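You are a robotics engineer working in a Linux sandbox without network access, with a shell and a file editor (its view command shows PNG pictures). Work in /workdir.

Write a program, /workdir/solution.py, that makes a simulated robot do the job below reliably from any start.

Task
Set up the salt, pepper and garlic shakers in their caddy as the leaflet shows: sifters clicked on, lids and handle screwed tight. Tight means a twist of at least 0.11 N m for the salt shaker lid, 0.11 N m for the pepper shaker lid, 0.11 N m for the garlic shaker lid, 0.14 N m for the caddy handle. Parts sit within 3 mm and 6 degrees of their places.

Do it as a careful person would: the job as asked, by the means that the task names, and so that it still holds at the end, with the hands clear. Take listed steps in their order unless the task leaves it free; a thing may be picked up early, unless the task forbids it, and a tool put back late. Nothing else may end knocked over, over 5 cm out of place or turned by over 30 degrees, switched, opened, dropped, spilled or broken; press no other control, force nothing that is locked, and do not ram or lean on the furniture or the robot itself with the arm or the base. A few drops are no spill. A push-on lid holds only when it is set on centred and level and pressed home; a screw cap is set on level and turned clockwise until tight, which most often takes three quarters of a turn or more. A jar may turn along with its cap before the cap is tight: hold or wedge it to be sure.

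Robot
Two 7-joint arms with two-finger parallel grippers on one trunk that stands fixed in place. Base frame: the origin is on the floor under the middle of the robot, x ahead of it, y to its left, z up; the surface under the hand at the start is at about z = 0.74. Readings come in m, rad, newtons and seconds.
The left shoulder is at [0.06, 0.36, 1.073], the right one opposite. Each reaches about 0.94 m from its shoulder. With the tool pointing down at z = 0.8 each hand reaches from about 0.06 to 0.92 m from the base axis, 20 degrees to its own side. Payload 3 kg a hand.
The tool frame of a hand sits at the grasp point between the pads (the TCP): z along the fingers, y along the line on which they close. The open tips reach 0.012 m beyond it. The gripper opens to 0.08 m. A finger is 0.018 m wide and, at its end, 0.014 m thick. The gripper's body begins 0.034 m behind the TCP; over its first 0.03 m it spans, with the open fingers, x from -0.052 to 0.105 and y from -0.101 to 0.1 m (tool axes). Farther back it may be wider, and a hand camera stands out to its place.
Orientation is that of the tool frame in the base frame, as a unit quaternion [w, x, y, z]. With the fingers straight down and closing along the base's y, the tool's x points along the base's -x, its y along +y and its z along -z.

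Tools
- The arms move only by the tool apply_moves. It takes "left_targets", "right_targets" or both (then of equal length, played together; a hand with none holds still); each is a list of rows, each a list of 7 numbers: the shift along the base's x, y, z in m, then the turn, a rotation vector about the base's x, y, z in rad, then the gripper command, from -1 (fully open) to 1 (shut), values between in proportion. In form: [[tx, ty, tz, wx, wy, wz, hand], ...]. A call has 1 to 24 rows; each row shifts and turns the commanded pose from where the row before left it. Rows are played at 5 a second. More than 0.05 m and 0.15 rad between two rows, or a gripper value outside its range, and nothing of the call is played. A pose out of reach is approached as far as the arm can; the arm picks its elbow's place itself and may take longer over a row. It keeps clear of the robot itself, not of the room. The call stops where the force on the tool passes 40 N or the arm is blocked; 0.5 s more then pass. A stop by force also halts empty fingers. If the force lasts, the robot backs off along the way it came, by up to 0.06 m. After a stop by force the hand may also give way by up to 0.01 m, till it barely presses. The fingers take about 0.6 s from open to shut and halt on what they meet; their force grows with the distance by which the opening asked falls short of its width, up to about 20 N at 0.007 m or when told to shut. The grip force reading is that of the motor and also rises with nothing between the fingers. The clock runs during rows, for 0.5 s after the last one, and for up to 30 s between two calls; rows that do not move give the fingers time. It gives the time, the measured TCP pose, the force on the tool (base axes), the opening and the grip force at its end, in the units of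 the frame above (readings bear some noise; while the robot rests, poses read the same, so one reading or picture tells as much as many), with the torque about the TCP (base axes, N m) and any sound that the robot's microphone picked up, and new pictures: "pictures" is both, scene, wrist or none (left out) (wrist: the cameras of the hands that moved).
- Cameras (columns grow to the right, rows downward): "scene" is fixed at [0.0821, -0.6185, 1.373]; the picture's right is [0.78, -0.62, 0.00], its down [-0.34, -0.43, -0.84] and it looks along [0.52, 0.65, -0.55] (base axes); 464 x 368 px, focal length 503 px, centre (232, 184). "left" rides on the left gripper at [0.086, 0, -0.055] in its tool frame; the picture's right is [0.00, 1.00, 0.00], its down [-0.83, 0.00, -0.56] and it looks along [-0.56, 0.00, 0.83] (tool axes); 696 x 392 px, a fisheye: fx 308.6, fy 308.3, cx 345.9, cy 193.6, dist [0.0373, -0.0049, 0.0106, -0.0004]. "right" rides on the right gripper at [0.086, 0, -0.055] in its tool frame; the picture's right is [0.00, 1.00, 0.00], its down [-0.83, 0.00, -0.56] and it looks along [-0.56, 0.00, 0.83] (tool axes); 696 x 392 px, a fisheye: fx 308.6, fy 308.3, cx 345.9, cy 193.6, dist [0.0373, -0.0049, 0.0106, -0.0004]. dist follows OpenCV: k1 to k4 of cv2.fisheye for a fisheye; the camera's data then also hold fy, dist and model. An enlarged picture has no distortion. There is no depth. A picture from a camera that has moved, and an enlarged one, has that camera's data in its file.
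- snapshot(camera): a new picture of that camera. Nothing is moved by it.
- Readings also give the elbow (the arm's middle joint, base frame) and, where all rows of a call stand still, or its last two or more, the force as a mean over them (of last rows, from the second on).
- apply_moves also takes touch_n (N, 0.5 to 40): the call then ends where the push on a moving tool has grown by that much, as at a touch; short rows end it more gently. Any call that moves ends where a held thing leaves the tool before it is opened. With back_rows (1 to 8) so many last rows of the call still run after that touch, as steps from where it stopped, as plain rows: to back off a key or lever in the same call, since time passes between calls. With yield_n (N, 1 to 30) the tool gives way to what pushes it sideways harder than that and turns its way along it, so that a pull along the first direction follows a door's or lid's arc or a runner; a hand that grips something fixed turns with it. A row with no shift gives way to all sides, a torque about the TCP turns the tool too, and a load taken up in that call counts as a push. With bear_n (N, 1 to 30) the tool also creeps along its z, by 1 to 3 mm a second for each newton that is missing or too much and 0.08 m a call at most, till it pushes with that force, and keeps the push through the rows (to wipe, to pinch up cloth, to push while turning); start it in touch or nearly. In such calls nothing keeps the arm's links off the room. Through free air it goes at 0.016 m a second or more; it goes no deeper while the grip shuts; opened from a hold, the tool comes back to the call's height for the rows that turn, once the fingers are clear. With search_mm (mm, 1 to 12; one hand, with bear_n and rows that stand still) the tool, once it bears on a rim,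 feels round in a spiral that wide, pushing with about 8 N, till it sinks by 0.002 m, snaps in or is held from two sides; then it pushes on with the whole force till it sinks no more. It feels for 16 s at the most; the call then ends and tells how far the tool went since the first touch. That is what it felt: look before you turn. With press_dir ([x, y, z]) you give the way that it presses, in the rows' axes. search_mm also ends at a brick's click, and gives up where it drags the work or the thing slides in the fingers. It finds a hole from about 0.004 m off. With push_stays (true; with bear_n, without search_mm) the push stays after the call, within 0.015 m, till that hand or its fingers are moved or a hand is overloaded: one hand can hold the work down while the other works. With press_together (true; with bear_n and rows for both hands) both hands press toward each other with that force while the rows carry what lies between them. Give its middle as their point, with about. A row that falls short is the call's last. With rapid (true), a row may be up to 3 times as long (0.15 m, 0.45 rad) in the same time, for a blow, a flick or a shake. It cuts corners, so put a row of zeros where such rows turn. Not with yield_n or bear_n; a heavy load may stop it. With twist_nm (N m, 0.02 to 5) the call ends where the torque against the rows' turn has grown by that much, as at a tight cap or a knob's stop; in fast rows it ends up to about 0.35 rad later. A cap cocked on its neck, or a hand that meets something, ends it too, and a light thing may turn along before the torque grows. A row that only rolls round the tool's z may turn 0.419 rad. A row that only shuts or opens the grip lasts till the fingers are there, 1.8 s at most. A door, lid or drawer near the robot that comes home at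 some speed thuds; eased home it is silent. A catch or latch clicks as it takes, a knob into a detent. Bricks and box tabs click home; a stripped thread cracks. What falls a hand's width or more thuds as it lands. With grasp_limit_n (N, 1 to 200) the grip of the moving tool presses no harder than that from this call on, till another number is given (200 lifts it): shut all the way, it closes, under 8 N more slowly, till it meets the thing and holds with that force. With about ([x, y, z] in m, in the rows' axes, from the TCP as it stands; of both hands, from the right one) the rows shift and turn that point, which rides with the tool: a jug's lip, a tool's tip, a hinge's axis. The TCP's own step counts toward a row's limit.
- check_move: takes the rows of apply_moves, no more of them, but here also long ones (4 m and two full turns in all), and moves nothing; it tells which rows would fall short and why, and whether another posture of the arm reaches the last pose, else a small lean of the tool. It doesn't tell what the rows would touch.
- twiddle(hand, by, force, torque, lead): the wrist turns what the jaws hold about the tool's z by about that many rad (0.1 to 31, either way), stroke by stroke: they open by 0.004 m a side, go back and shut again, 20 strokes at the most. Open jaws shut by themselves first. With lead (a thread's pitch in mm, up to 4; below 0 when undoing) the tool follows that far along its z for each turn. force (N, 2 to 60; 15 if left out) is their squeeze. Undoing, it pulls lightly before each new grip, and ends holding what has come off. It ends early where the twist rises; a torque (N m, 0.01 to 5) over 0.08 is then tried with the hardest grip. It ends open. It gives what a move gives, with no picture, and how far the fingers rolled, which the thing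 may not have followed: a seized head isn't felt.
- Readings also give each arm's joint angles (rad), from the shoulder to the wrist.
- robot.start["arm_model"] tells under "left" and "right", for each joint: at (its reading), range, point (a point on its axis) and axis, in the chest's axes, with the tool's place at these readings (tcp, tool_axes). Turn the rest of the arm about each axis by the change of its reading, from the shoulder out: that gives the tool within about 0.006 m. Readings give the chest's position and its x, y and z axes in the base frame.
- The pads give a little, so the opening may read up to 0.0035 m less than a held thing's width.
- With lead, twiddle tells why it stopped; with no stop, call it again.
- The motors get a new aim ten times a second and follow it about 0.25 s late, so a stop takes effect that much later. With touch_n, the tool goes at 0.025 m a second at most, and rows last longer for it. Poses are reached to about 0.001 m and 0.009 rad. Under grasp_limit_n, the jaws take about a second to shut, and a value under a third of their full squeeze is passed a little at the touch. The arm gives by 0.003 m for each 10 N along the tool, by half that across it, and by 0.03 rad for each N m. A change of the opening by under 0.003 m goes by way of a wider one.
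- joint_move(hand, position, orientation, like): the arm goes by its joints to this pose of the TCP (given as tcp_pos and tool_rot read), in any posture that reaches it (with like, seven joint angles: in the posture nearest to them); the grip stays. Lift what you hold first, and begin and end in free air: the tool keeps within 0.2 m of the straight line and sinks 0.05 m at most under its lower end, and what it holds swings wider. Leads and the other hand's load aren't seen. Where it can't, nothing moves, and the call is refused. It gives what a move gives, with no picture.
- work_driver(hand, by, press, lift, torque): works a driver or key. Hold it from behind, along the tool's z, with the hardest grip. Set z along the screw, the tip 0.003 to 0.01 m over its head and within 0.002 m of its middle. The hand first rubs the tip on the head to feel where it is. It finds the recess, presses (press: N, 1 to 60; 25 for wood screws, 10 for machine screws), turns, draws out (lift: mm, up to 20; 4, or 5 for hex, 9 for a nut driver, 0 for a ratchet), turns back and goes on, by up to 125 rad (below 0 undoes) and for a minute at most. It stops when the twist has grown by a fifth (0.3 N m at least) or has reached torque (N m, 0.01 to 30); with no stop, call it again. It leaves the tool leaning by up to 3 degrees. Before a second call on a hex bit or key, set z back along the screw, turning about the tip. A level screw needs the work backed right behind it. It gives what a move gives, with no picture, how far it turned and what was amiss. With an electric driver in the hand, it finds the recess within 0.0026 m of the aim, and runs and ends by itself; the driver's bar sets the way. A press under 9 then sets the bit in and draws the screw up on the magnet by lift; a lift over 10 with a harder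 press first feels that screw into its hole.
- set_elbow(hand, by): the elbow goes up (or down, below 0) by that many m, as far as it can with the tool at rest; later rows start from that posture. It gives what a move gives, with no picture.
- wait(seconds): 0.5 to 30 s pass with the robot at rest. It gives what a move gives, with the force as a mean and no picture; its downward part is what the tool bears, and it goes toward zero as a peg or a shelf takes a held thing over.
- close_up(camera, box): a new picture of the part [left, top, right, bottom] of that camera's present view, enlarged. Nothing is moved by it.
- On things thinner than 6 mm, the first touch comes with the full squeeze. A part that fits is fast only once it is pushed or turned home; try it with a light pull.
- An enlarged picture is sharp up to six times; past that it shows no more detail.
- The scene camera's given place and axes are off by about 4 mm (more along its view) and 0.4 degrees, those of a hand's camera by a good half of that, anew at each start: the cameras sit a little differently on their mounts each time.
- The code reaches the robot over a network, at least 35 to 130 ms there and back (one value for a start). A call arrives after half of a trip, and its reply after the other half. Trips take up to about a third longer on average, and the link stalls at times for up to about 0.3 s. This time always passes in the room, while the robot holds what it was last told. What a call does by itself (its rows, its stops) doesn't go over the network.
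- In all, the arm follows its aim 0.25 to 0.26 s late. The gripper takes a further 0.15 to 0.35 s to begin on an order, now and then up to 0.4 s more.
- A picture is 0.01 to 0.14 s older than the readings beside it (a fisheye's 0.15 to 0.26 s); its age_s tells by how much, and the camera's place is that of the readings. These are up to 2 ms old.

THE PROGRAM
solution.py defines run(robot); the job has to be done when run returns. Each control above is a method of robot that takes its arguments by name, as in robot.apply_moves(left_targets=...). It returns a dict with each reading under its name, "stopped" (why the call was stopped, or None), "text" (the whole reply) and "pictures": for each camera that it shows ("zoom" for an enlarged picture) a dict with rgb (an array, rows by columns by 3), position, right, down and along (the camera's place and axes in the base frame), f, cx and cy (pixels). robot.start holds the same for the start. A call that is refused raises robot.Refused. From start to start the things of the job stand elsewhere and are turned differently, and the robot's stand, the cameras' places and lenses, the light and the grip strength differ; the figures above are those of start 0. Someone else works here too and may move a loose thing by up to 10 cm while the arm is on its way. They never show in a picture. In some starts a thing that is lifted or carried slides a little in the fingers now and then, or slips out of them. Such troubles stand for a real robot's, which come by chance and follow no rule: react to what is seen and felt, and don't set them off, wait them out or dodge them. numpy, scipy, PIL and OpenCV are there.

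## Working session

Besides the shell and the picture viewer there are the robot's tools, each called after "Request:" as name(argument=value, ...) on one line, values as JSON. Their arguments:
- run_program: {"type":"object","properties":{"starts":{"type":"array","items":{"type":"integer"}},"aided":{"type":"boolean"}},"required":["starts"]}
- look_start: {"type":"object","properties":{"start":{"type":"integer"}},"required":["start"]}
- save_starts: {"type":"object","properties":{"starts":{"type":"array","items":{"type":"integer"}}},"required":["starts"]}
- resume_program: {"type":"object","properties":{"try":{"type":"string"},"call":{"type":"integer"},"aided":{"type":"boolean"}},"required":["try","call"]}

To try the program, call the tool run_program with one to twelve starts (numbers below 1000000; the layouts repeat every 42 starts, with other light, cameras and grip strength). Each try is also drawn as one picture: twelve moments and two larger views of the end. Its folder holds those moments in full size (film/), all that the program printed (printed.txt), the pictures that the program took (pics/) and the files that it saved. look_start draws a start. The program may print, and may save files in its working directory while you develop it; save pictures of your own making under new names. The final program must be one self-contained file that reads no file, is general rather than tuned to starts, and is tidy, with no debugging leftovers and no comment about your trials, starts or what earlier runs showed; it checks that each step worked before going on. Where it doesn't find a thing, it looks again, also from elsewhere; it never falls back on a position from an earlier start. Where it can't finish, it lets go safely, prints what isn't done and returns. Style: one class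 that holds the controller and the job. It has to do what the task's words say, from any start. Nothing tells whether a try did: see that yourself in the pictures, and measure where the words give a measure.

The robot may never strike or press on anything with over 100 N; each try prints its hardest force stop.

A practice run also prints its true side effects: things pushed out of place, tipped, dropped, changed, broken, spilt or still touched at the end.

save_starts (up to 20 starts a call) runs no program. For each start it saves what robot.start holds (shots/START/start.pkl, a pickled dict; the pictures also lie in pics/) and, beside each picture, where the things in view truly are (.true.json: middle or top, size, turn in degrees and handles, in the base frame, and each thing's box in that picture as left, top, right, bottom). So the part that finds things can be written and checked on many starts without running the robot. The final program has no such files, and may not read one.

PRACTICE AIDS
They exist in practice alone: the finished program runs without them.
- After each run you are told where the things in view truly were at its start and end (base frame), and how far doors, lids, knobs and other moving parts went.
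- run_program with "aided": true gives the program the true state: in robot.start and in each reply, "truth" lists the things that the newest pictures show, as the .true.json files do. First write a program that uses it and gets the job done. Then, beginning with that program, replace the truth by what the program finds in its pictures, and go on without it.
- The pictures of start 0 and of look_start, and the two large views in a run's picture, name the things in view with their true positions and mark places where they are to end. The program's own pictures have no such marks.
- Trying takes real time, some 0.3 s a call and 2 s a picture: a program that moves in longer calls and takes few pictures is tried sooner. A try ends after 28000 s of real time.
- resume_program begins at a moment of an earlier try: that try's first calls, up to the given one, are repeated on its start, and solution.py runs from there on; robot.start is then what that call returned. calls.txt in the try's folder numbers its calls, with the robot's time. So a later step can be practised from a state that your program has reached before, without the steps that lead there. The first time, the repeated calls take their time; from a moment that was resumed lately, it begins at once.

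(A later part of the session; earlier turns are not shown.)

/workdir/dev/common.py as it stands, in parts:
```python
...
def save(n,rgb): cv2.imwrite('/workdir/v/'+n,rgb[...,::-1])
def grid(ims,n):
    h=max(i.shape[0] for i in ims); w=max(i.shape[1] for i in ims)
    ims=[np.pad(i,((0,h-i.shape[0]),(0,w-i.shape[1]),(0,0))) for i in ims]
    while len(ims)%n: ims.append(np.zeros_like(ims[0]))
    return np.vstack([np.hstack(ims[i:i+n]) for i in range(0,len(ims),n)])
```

View /workdir/v/a.png

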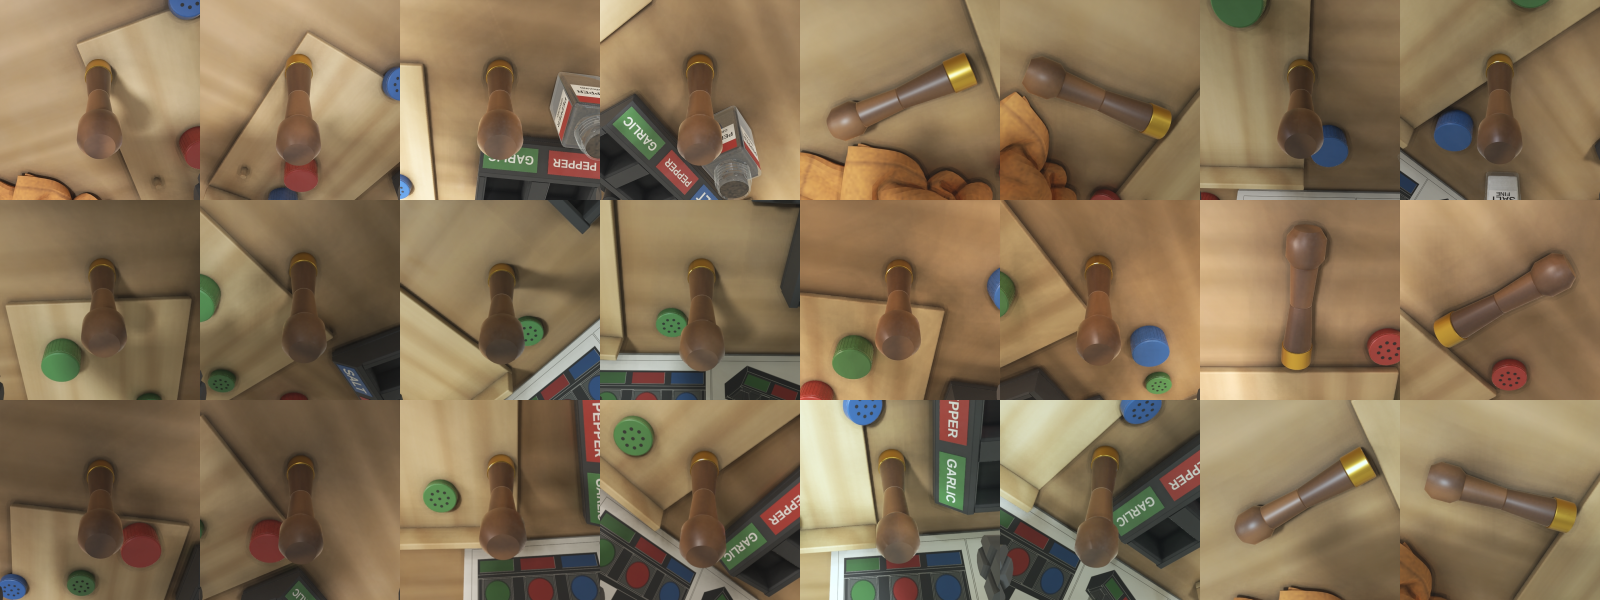

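```bash
cd /workdir; ls; ls dev runs | head -80; cat dev/common.py; cat dev/base1.py
```

```text
dev
pics
runs
shots
solution.py
start0
v
dev:
base0.py
base1.py
common.py
he0.npy
m1.py
m2.py
m3.py
m4.py
m5.py
meas.py

runs:
002_start1
005_start1
006_start0
007_start24
007_start66
008_start0
008_start10
008_start11
008_start16
008_start19
008_start2
008_start23
008_start25
008_start30
008_start34
008_start35
008_start41
import json,pickle,glob,numpy as np,cv2
def truth(s):
    T={}
    for c in ['scene','left','right']:
        for t in json.load(open(f'/workdir/shots/{s}/pics/000_{c}.true.json'))['things']:
            T.setdefault(t['name'],t)
    return T
def start(s): return pickle.load(open(f'/workdir/shots/{s}/start.pkl','rb'))
def save(n,rgb): cv2.imwrite('/workdir/v/'+n,rgb[...,::-1])
def grid(ims,n):
    h=max(i.shape[0] for i in ims); w=max(i.shape[1] for i in ims)
    ims=[np.pad(i,((0,h-i.shape[0]),(0,w-i.shape[1]),(0,0))) for i in ims]
    while len(ims)%n: ims.append(np.zeros_like(ims[0]))
    return np.vstack([np.hstack(ims[i:i+n]) for i in range(0,len(ims),n)])
import numpy as np, pickle, cv2, time
from scipy.spatial.transform import Rotation as Rot
np.set_printoptions(precision=4,suppress=True,linewidth=200)
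HANDS=('left','right'); SIDE={'left':1,'right':-1}
DOWN=np.diag([-1.,1,-1])
def Rz(a): return Rot.from_rotvec([0,0,a]).as_matrix()
def Rv(v): return Rot.from_rotvec(v).as_matrix()
def frame(R,p):
    T=np.eye(4); T[:3,:3]=R; T[:3,3]=p; return T
def wrap(a): return (a+np.pi)%(2*np.pi)-np.pi
def swing(a,b):
    c=np.cross(a,b); s=np.linalg.norm(c); return c/max(s,1e-12)*np.arctan2(s,a@b)
def G(w): return 1-2*w/0.08
CAMP=np.array([0.086,0,-0.055]); CAMZ=np.array([-0.5628,0,0.8267])
def tool(p,yaw=0,lean=0): return frame(Rz(yaw)@DOWN@Rv([0,lean,0]),p)
def lookpose(target,dist,yaw,lean):
    R=Rz(yaw)@DOWN@Rv([0,lean,0]); return frame(R,np.array(target)-R@CAMZ*dist-R@CAMP)
def stretch(h,T):
    d=T[:3,3]-0.207*T[:3,2]-[0.06,0.36*SIDE[h],1.073]; a=d@T[:3,2]
    return np.hypot(np.sqrt(d@d-a*a)-0.088,a)
def azim(h,p): return np.arctan2(p[1]-0.36*SIDE[h],p[0]-0.06)
class B:
    def __init__(s,robot):
        s.r=robot; s.last=robot.start; s.grip={'left':-1,'right':-1}; s.log=[]; s.T={}; s.err=[]
        s.note(robot.start); s.aim={h:s.pose(h) for h in HANDS}; s.f=open('log.txt','w'); s.fish=dict(robot.start['pictures'])
    def p(s,*a): print(*a,file=s.f,flush=True)
    def note(s,r):
        if 'left_tcp_pos' in r: s.last=r
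        for t in r.get('truth') or []: s.T[t['name']]=t
        return r
    def pose(s,h):
        q=s.last[h+'_tool_rot']; return frame(Rot.from_quat([q[1],q[2],q[3],q[0]]).as_matrix(),s.last[h+'_tcp_pos'])
    def split(s,h,T):
        v=swing(np.array([0,0,-1.]),T[:3,2]); Y=Rv(-v)@T[:3,:3]@DOWN
        mid=azim(h,T[:3,3])-0.6*SIDE[h]
        return np.r_[T[:3,3],v,mid+wrap(np.arctan2(Y[1,0],Y[0,0])-mid)]
    def path(s,h,A,Bp,step):
        a,b=s.split(h,A),s.split(h,Bp); d=b-a
        n=int(max(1,np.ceil(np.linalg.norm(d[:3])/step),np.ceil(np.linalg.norm(d[3:])/0.13)))
        return [frame(Rv(x[3:6])@Rz(x[6])@DOWN,x[:3]) for x in a+d*np.arange(1,n+1)[:,None]/n]
    def rows(s,h,poses):
        out=[]; A=s.aim[h]
        for T in poses:
            out.append([*map(float,T[:3,3]-A[:3,3]),*map(float,Rot.from_matrix(T[:3,:3]@A[:3,:3].T).as_rotvec()),float(s.grip[h])]); A=T
        return out
    def go(s,h,*way,g=None,step=0.045,rest=0,**kw):
        if g is not None: s.grip[h]=g
        P=[]; A=s.aim[h]
        for W in way: P+=s.path(h,A,W,step); A=W
        P+=[A]*rest
        while P:
            part,P=P[:24],P[24:]
            r=s.note(s.r.apply_moves(**{h+'_targets':s.rows(h,part)},**kw))
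            if r['stopped']: s.aim[h]=s.pose(h); return r
            s.aim[h]=part[-1]
        M=s.pose(h); s.err.append((h,s.aim[h],M,r[h+'_joint angles']))
        return r
    def both(s,L,R,**kw):
        P={h:s.path(h,s.aim[h],T,0.045) for h,T in zip(HANDS,(L,R))}; n=max(map(len,P.values()))+1
        P={h:p+[p[-1]]*(n-len(p)) for h,p in P.items()}
        for i in range(0,n,24):
            r=s.note(s.r.apply_moves(**{h+'_targets':s.rows(h,P[h][i:i+24]) for h in HANDS},**(kw if i+24>=n else {})))
            for h in HANDS: s.aim[h]=P[h][i:i+24][-1]
        return r
    def up(s,h,z):
        T=s.aim[h].copy(); T[2,3]=z; return T
    def keep(s,tag,h,pic,r): s.log.append(dict(tag=tag,hand=h,pic=pic,tool=s.pose(h),opening=s.last[h+'_opening'],truth=r.get('truth')))
    def zoom(s,h,box,tag=''):
        r=s.note(s.r.close_up(camera=h,box=[int(b) for b in box])); s.keep(tag,h,r['pictures']['zoom'],r); return r['pictures']['zoom']
    def zoomat(s,h,c,rad,tag):
        T=s.pose(h); Y=T[:3,:3].T@(np.array(c)-T[:3,3])-CAMP; Y=np.array([Y[1],Y@[-0.8267,0,-0.5628],Y@CAMZ]); d=np.linalg.norm(Y)
        th=np.arccos(Y[2]/d); uv=Y[:2]/max(np.hypot(*Y[:2]),1e-9)*th*308.6+[346,194]; r=min(195,308.6*np.arctan(rad/d))
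        uv=np.clip(uv,r,[696-r,392-r]); return s.zoom(h,[*(uv-r),*(uv+r)],tag)
    def show(s,h,tag,r,names=()):
        extra=[l[:70] for l in r['text'].split('\n') if not (l.startswith(('left_','right_','chest','time_s','stopped')) or 'joints allow' in l)]
        s.p(f"[{r['time_s']:.0f}] {tag}:",r[h+'_tcp_pos'],'F',r[h+'_force'],'M',r[h+'_ft_torque'],'w',r[h+'_opening'],'|',(r['stopped'] or '')[:60],*extra,*[f"{s.T[n]['centre']} y{s.T[n]['yaw']:.0f} t{s.T[n]['tilt']}" for n in names if n in s.T])
    def save(s):
        for l in s.log:
            l['pic']=dict(l['pic'])
        pickle.dump((s.log,s.err,s.T),open('log.pkl','wb'))
```

```bash
cd /workdir; cat dev/meas.py; cat dev/m5.py; cat solution.py | tail -80
```

```text
from common import *
from scipy.spatial.transform import Rotation as Rot
from scipy.optimize import least_squares
np.set_printoptions(precision=4,suppress=True,linewidth=200)
def camR(p):
    R=np.stack([p['right'],p['down'],p['along']],1); u,_,v=np.linalg.svd(R); return u@v
def proj(p,X,he=np.zeros(6)):
    R=camR(p); c=p['position']+R@he[:3]; R=R@Rot.from_rotvec(he[3:6]).as_matrix()
    Y=(X-c)@R; s=1+(he[6] if len(he)>6 else 0)
    return np.stack([p['f']*s*Y[...,0]/Y[...,2]+p['cx'],p['f']*s*Y[...,1]/Y[...,2]+p['cy']],-1)-0.5
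def samp(im,uv):
    return cv2.remap(im,uv[...,0].astype('f4'),uv[...,1].astype('f4'),cv2.INTER_LINEAR,borderMode=cv2.BORDER_REPLICATE)
def find(im,uv,n,rng):
    s=np.arange(-rng,rng+.01,0.25); pr=samp(cv2.GaussianBlur(im.astype('f4'),(0,0),0.8),uv[:,None]+s[None,:,None]*n[:,None])
    g=np.linalg.norm(pr[:,4:]-pr[:,:-4],axis=2); k=g[:,1:-1].argmax(1)+1; i=np.arange(len(k))
    w=np.clip(g-0.5*g[i,k][:,None],0,None)*(abs(np.arange(g.shape[1])-k[:,None])<8)
    d=(w*s[2:-2]).sum(1)/(w.sum(1)+1e-9)
    return uv+d[:,None]*n,g[i,k]
def fit(views,model,x0,rngs=(12,6,3,2,2),he=None,thr=6,mask=None):
    # model(x,view)->P,T ; he fixed or last 6 of x
    x=np.array(x0,float)
    H=lambda x:(x[-6:] if he is None else he)
    for rng in rngs:
        obs=[]
        for v in views:
            P,T=model(x,v); uv=proj(v,P,H(x)); t=proj(v,P+T*1e-4,H(x))-uv; t/=np.linalg.norm(t,axis=1)[:,None]; n=t[:,::-1]*[1,-1]
            e,g=find(v['rgb'],uv,n,rng); ok=(g>thr)&(uv.min(1)>8)&(uv.max(1)<688)
            if mask: ok&=mask(x,v)
            obs.append((e,n,ok))
        def res(x):
            return np.concatenate([((proj(v,model(x,v)[0],H(x))-e)*n).sum(1)[ok] for v,(e,n,ok) in zip(views,obs)]+[(x-x0)*10])
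        r=least_squares(res,x,loss='cauchy',f_scale=max(0.3,rng/8),x_scale=1e-3); x=r.x
    print('n',len(r.fun),'mad px',np.median(abs(r.fun)))
    return x
def draw(v,P,he,col=(255,255,0),im=None):
    im=v['rgb'].copy() if im is None else im
    for u in proj(v,P,he):
        if 0<=u[0]<696 and 0<=u[1]<696: im[int(round(u[1]))%696,int(round(u[0]))%696]=col
    return im
def segs(S,n=12,m=0.08):
    S=np.array(S,float); t=np.linspace(m,1-m,n)[None,:,None]
    P=S[:,None,0]*(1-t)+S[:,None,1]*t; T=np.broadcast_to((S[:,1]-S[:,0])[:,None],P.shape)
    T=T/np.linalg.norm(T,axis=2,keepdims=True)
    return P.reshape(-1,3),T.reshape(-1,3)
def Rz(a): return Rot.from_rotvec([0,0,a]).as_matrix()
def tri(vs,uvs,he=np.zeros(6)):
    r=least_squares(lambda X:np.concatenate([proj(v,X,he)-u for v,u in zip(vs,uvs)]),[0.6,0,0.75]); return r.x,np.abs(r.fun).max()
L=pickle.load(open('../runs/006_start0/log.pkl','rb'))
Z=[l[2] for l in L if 'dist' not in l[2]]
from meas import *
S=[0,2,10,11,16,19,23,25,30,34,35,41]
def pj(p,X):
    Y=(X-p['position'])@camR(p)
    if 'dist' in p:
        r=np.hypot(Y[...,0],Y[...,1]); th=np.arctan2(r,Y[...,2]); k=p['dist']; d=th*(1+k[0]*th**2+k[1]*th**4+k[2]*th**6+k[3]*th**8)
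        return Y[...,:2]/r[...,None]*d[...,None]*[p['f'],p['fy']]+[p['cx'],p['cy']]
    return proj(p,X)
rows=[]
ims=[]
for s in S:
    log,err,T=pickle.load(open(f'../runs/008_start{s}/log.pkl','rb'))
    for l in log:
        if l['tag'] in('caddy handle',): ims.append(cv2.resize(l['pic']['rgb'],(200,200),interpolation=cv2.INTER_AREA))
    o={}
    for l in log:
        if l['tag']!='survey': continue
        p=l['pic']; im=p['rgb']
        def add(k,X):
            u=pj(p,np.array(X,float))
            if 60<u[0]<636 and 3<u[1]<260: o.setdefault(k,[]).append(im[int(u[1]),int(u[0])].astype(float))
        for n,k in [('salt shaker lid','blue'),('pepper shaker lid','red'),('garlic shaker lid','green'),('teal towel','towel'),('orange t-shirt','shirt'),('shaker lid board','board')]:
            if n in T: add(k,np.array(T[n]['centre'])+[0,0,0.012 if 'r lid' in n else -0.01])
        add('wood',[0.42,0.0,0.74]); add('wood',[0.40,0.4,0.74]); add('wood',[0.5,-0.45,0.74])
        t=T['caddy handle']; add('handle',np.array(t['centre'])+([0,0,0.02] if t['tilt']<45 else 0))
        if t['tilt']<45: add('brass',np.array(t['centre'])-[0,0,0.058])
    print(s,' '.join(f"{k}:{'/'.join(str(int(x)) for x in np.median(v,0))}" for k,v in sorted(o.items())))
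save('a.png',grid(ims,8))
        return np.r_[T[:3,3],v,mid+wrap(np.arctan2(Y[1,0],Y[0,0])-mid)]
    def path(s,h,A,Bp,step):
        a,b=s.split(h,A),s.split(h,Bp); d=b-a
        n=int(max(1,np.ceil(np.linalg.norm(d[:3])/step),np.ceil(np.linalg.norm(d[3:])/0.13)))
        return [frame(Rv(x[3:6])@Rz(x[6])@DOWN,x[:3]) for x in a+d*np.arange(1,n+1)[:,None]/n]
    def rows(s,h,poses):
        out=[]; A=s.aim[h]
        for T in poses:
            out.append([*map(float,T[:3,3]-A[:3,3]),*map(float,Rot.from_matrix(T[:3,:3]@A[:3,:3].T).as_rotvec()),float(s.grip[h])]); A=T
        return out
    def go(s,h,*way,g=None,step=0.045,rest=0,**kw):
        if g is not None: s.grip[h]=g
        P=[]; A=s.aim[h]
        for W in way: P+=s.path(h,A,W,step); A=W
        P+=[A]*rest
        while P:
            part,P=P[:24],P[24:]
            r=s.note(s.r.apply_moves(**{h+'_targets':s.rows(h,part)},**kw))
            if r['stopped']: s.aim[h]=s.pose(h); return r
            s.aim[h]=part[-1]
        M=s.pose(h); s.err.append((h,s.aim[h],M,r[h+'_joint angles']))
        return r
    def both(s,L,R,**kw):
        P={h:s.path(h,s.aim[h],T,0.045) for h,T in zip(HANDS,(L,R))}; n=max(map(len,P.values()))+1
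        P={h:p+[p[-1]]*(n-len(p)) for h,p in P.items()}
        for i in range(0,n,24):
            r=s.note(s.r.apply_moves(**{h+'_targets':s.rows(h,P[h][i:i+24]) for h in HANDS},**(kw if i+24>=n else {})))
            for h in HANDS: s.aim[h]=P[h][i:i+24][-1]
        return r
    def up(s,h,z):
        T=s.aim[h].copy(); T[2,3]=z; return T
    def keep(s,tag,h,pic,r): s.log.append(dict(tag=tag,hand=h,pic=pic,tool=s.pose(h),opening=s.last[h+'_opening'],truth=r.get('truth')))
    def zoom(s,h,box,tag=''):
        r=s.note(s.r.close_up(camera=h,box=[int(b) for b in box])); s.keep(tag,h,r['pictures']['zoom'],r); return r['pictures']['zoom']
    def zoomat(s,h,c,rad,tag):
        T=s.pose(h); Y=T[:3,:3].T@(np.array(c)-T[:3,3])-CAMP; Y=np.array([Y[1],Y@[-0.8267,0,-0.5628],Y@CAMZ]); d=np.linalg.norm(Y)
        th=np.arccos(Y[2]/d); uv=Y[:2]/max(np.hypot(*Y[:2]),1e-9)*th*308.6+[346,194]; r=min(195,308.6*np.arctan(rad/d))
        uv=np.clip(uv,r,[696-r,392-r]); return s.zoom(h,[*(uv-r),*(uv+r)],tag)
    def show(s,h,tag,r,names=()):
        extra=[l[:70] for l in r['text'].split('\n') if not (l.startswith(('left_','right_','chest','time_s','stopped')) or 'joints allow' in l)]
        s.p(f"[{r['time_s']:.0f}] {tag}:",r[h+'_tcp_pos'],'F',r[h+'_force'],'M',r[h+'_ft_torque'],'w',r[h+'_opening'],'|',(r['stopped'] or '')[:60],*extra,*[f"{s.T[n]['centre']} y{s.T[n]['yaw']:.0f} t{s.T[n]['tilt']}" for n in names if n in s.T])
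    def save(s):
        for l in s.log:
            l['pic']=dict(l['pic'])
        pickle.dump((s.log,s.err,s.T),open('log.pkl','wb'))
def run(robot):
    b=B(robot); T=b.T
    b.both(b.up('left',1.06),b.up('right',1.06))
    for L,R in [(tool([0.42,0.34,1.05],0,0.2),tool([0.42,-0.30,1.05],0,0.2)),
                (tool([0.62,0.36,1.04],-1.1,0.15),tool([0.62,-0.33,1.04],1.1,0.15)),
                (tool([0.62,0.20,1.03],0.5,0.3),tool([0.62,-0.17,1.03],-0.5,0.3))]:
        r=b.both(L,R,pictures='wrist')
        for h in HANDS: b.keep('survey',h,r['pictures'][h],r); b.p('survey',h,b.pose(h)[:3,3]-b.aim[h][:3,3],r[h+'_joint angles'],r['stopped'])
    park={h:tool([0.42,0.45*SIDE[h],1.05]) for h in HANDS}
    b.both(park['left'],park['right'])
    cad=np.array(T['iron caddy']['centre'])
    def view(h,c,dist,yaw,lean):
        while True:
            P=lookpose(c,dist,azim(h,c)+yaw,lean)
            if stretch(h,P)<0.70 and P[2,3]>0.92 and P[0,3]<0.76: return P
            if stretch(h,P)>=0.70 or P[0,3]>=0.76:
                S=np.array([0.06,0.36*SIDE[h],c[2]]); c=c+(S-c)/np.linalg.norm(S-c)*0.01
            else: dist+=0.01
    for h in HANDS:
        for yaw,lean in [(-1.3,0.1),(0,0.4),(0,-0.1),(1.3,0.1)]:
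            r=b.go(h,view(h,cad,0.28,yaw,lean),rest=1); b.zoomat(h,cad,0.13,'caddy')
        for n in sorted(T,key=lambda n:abs(T[n]['centre'][1])):
            if not any(k in n for k in('shaker','sifter','handle')) or 'board' in n: continue
            c=np.array(T[n]['centre'])
            if (h=='left')!=(c[1]>0.0): continue
            for yaw,lean in [(-0.4,0.1),(0.5,0)]:
                r=b.go(h,view(h,c,0.22,yaw,lean),rest=1); b.zoomat(h,c,0.08 if 'handle' in n or n.endswith('shaker') else 0.05,n)
        b.go(h,park[h])
    if abs(cad[1]-0.025)<0.002 and abs(cad[0]-0.63)<0.002:
        c=np.array([0.45,-0.15,1.1])
        b.go('left',frame(Rv([-0.97,0,0])@tool([0,0,0],-np.pi/2)[:3,:3],[0.45,0.13,1.02]))
        for yaw in (0,np.pi/2):
            b.go('right',tool(c,yaw),rest=1); b.zoom('left',[150,0,542,392],'gripper'); b.log[-1]['other']=b.pose('right')
        b.go('right',tool(c,np.pi/2),g=G(0.04),rest=4); b.zoomat('left',c,0.07,'gripper'); b.log[-1]['other']=b.pose('right')
    b.save()
```

```bash
cd /workdir/dev; cat > show1.py <<'E'
from common import *
import sys
s=int(sys.argv[1])
log,err,T=pickle.load(open(f'../runs/008_start{s}/log.pkl','rb'))
save('a.png',grid([l['pic']['rgb'] for l in log if l['tag']=='survey'],2))
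save('b.png',grid([cv2.resize(l['pic']['rgb'],(300,300),interpolation=cv2.INTER_AREA) for l in log if l['tag'] not in('survey','gripper')],6))
for n,t in T.items(): print(n,t['centre'],t['size'],t['yaw'],t['tilt'])
E
python3 show1.py 2
```

```text
iron caddy [0.635, 0.001, 0.762] [0.212, 0.138, 0.044] -89.0 0
salt shaker [0.72, 0.333, 0.765] [0.046, 0.046, 0.092] -76.0 87
pepper shaker [0.505, -0.015, 0.786] [0.046, 0.046, 0.092] 91.0 0
garlic shaker [0.613, 0.279, 0.791] [0.046, 0.046, 0.092] 141.0 12
salt sifter [0.66, -0.204, 0.754] [0.035, 0.035, 0.011] 34.0 0
salt shaker lid [0.705, -0.325, 0.762] [0.043, 0.043, 0.027] -111.0 0
pepper sifter [0.758, -0.026, 0.745] [0.035, 0.035, 0.011] 141.0 0
pepper shaker lid [0.765, -0.098, 0.753] [0.043, 0.043, 0.027] -59.0 0
garlic sifter [0.545, -0.351, 0.754] [0.035, 0.035, 0.011] 151.0 0
garlic shaker lid [0.795, 0.05, 0.753] [0.043, 0.043, 0.027] 116.0 0
caddy handle [0.493, -0.098, 0.801] [0.03, 0.03, 0.123] -150.0 0
shaker lid board [0.639, -0.262, 0.759] [0.2, 0.27, 0.039] -84.0 0Traceback (most recent call last):
  File "/workdir/dev/show1.py", line 7, in <module>
    for n,t in T.items(): print(n,t['centre'],t['size'],t['yaw'],t['tilt'])
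                                              ~^^^^^^^^
KeyError: 'size'
```

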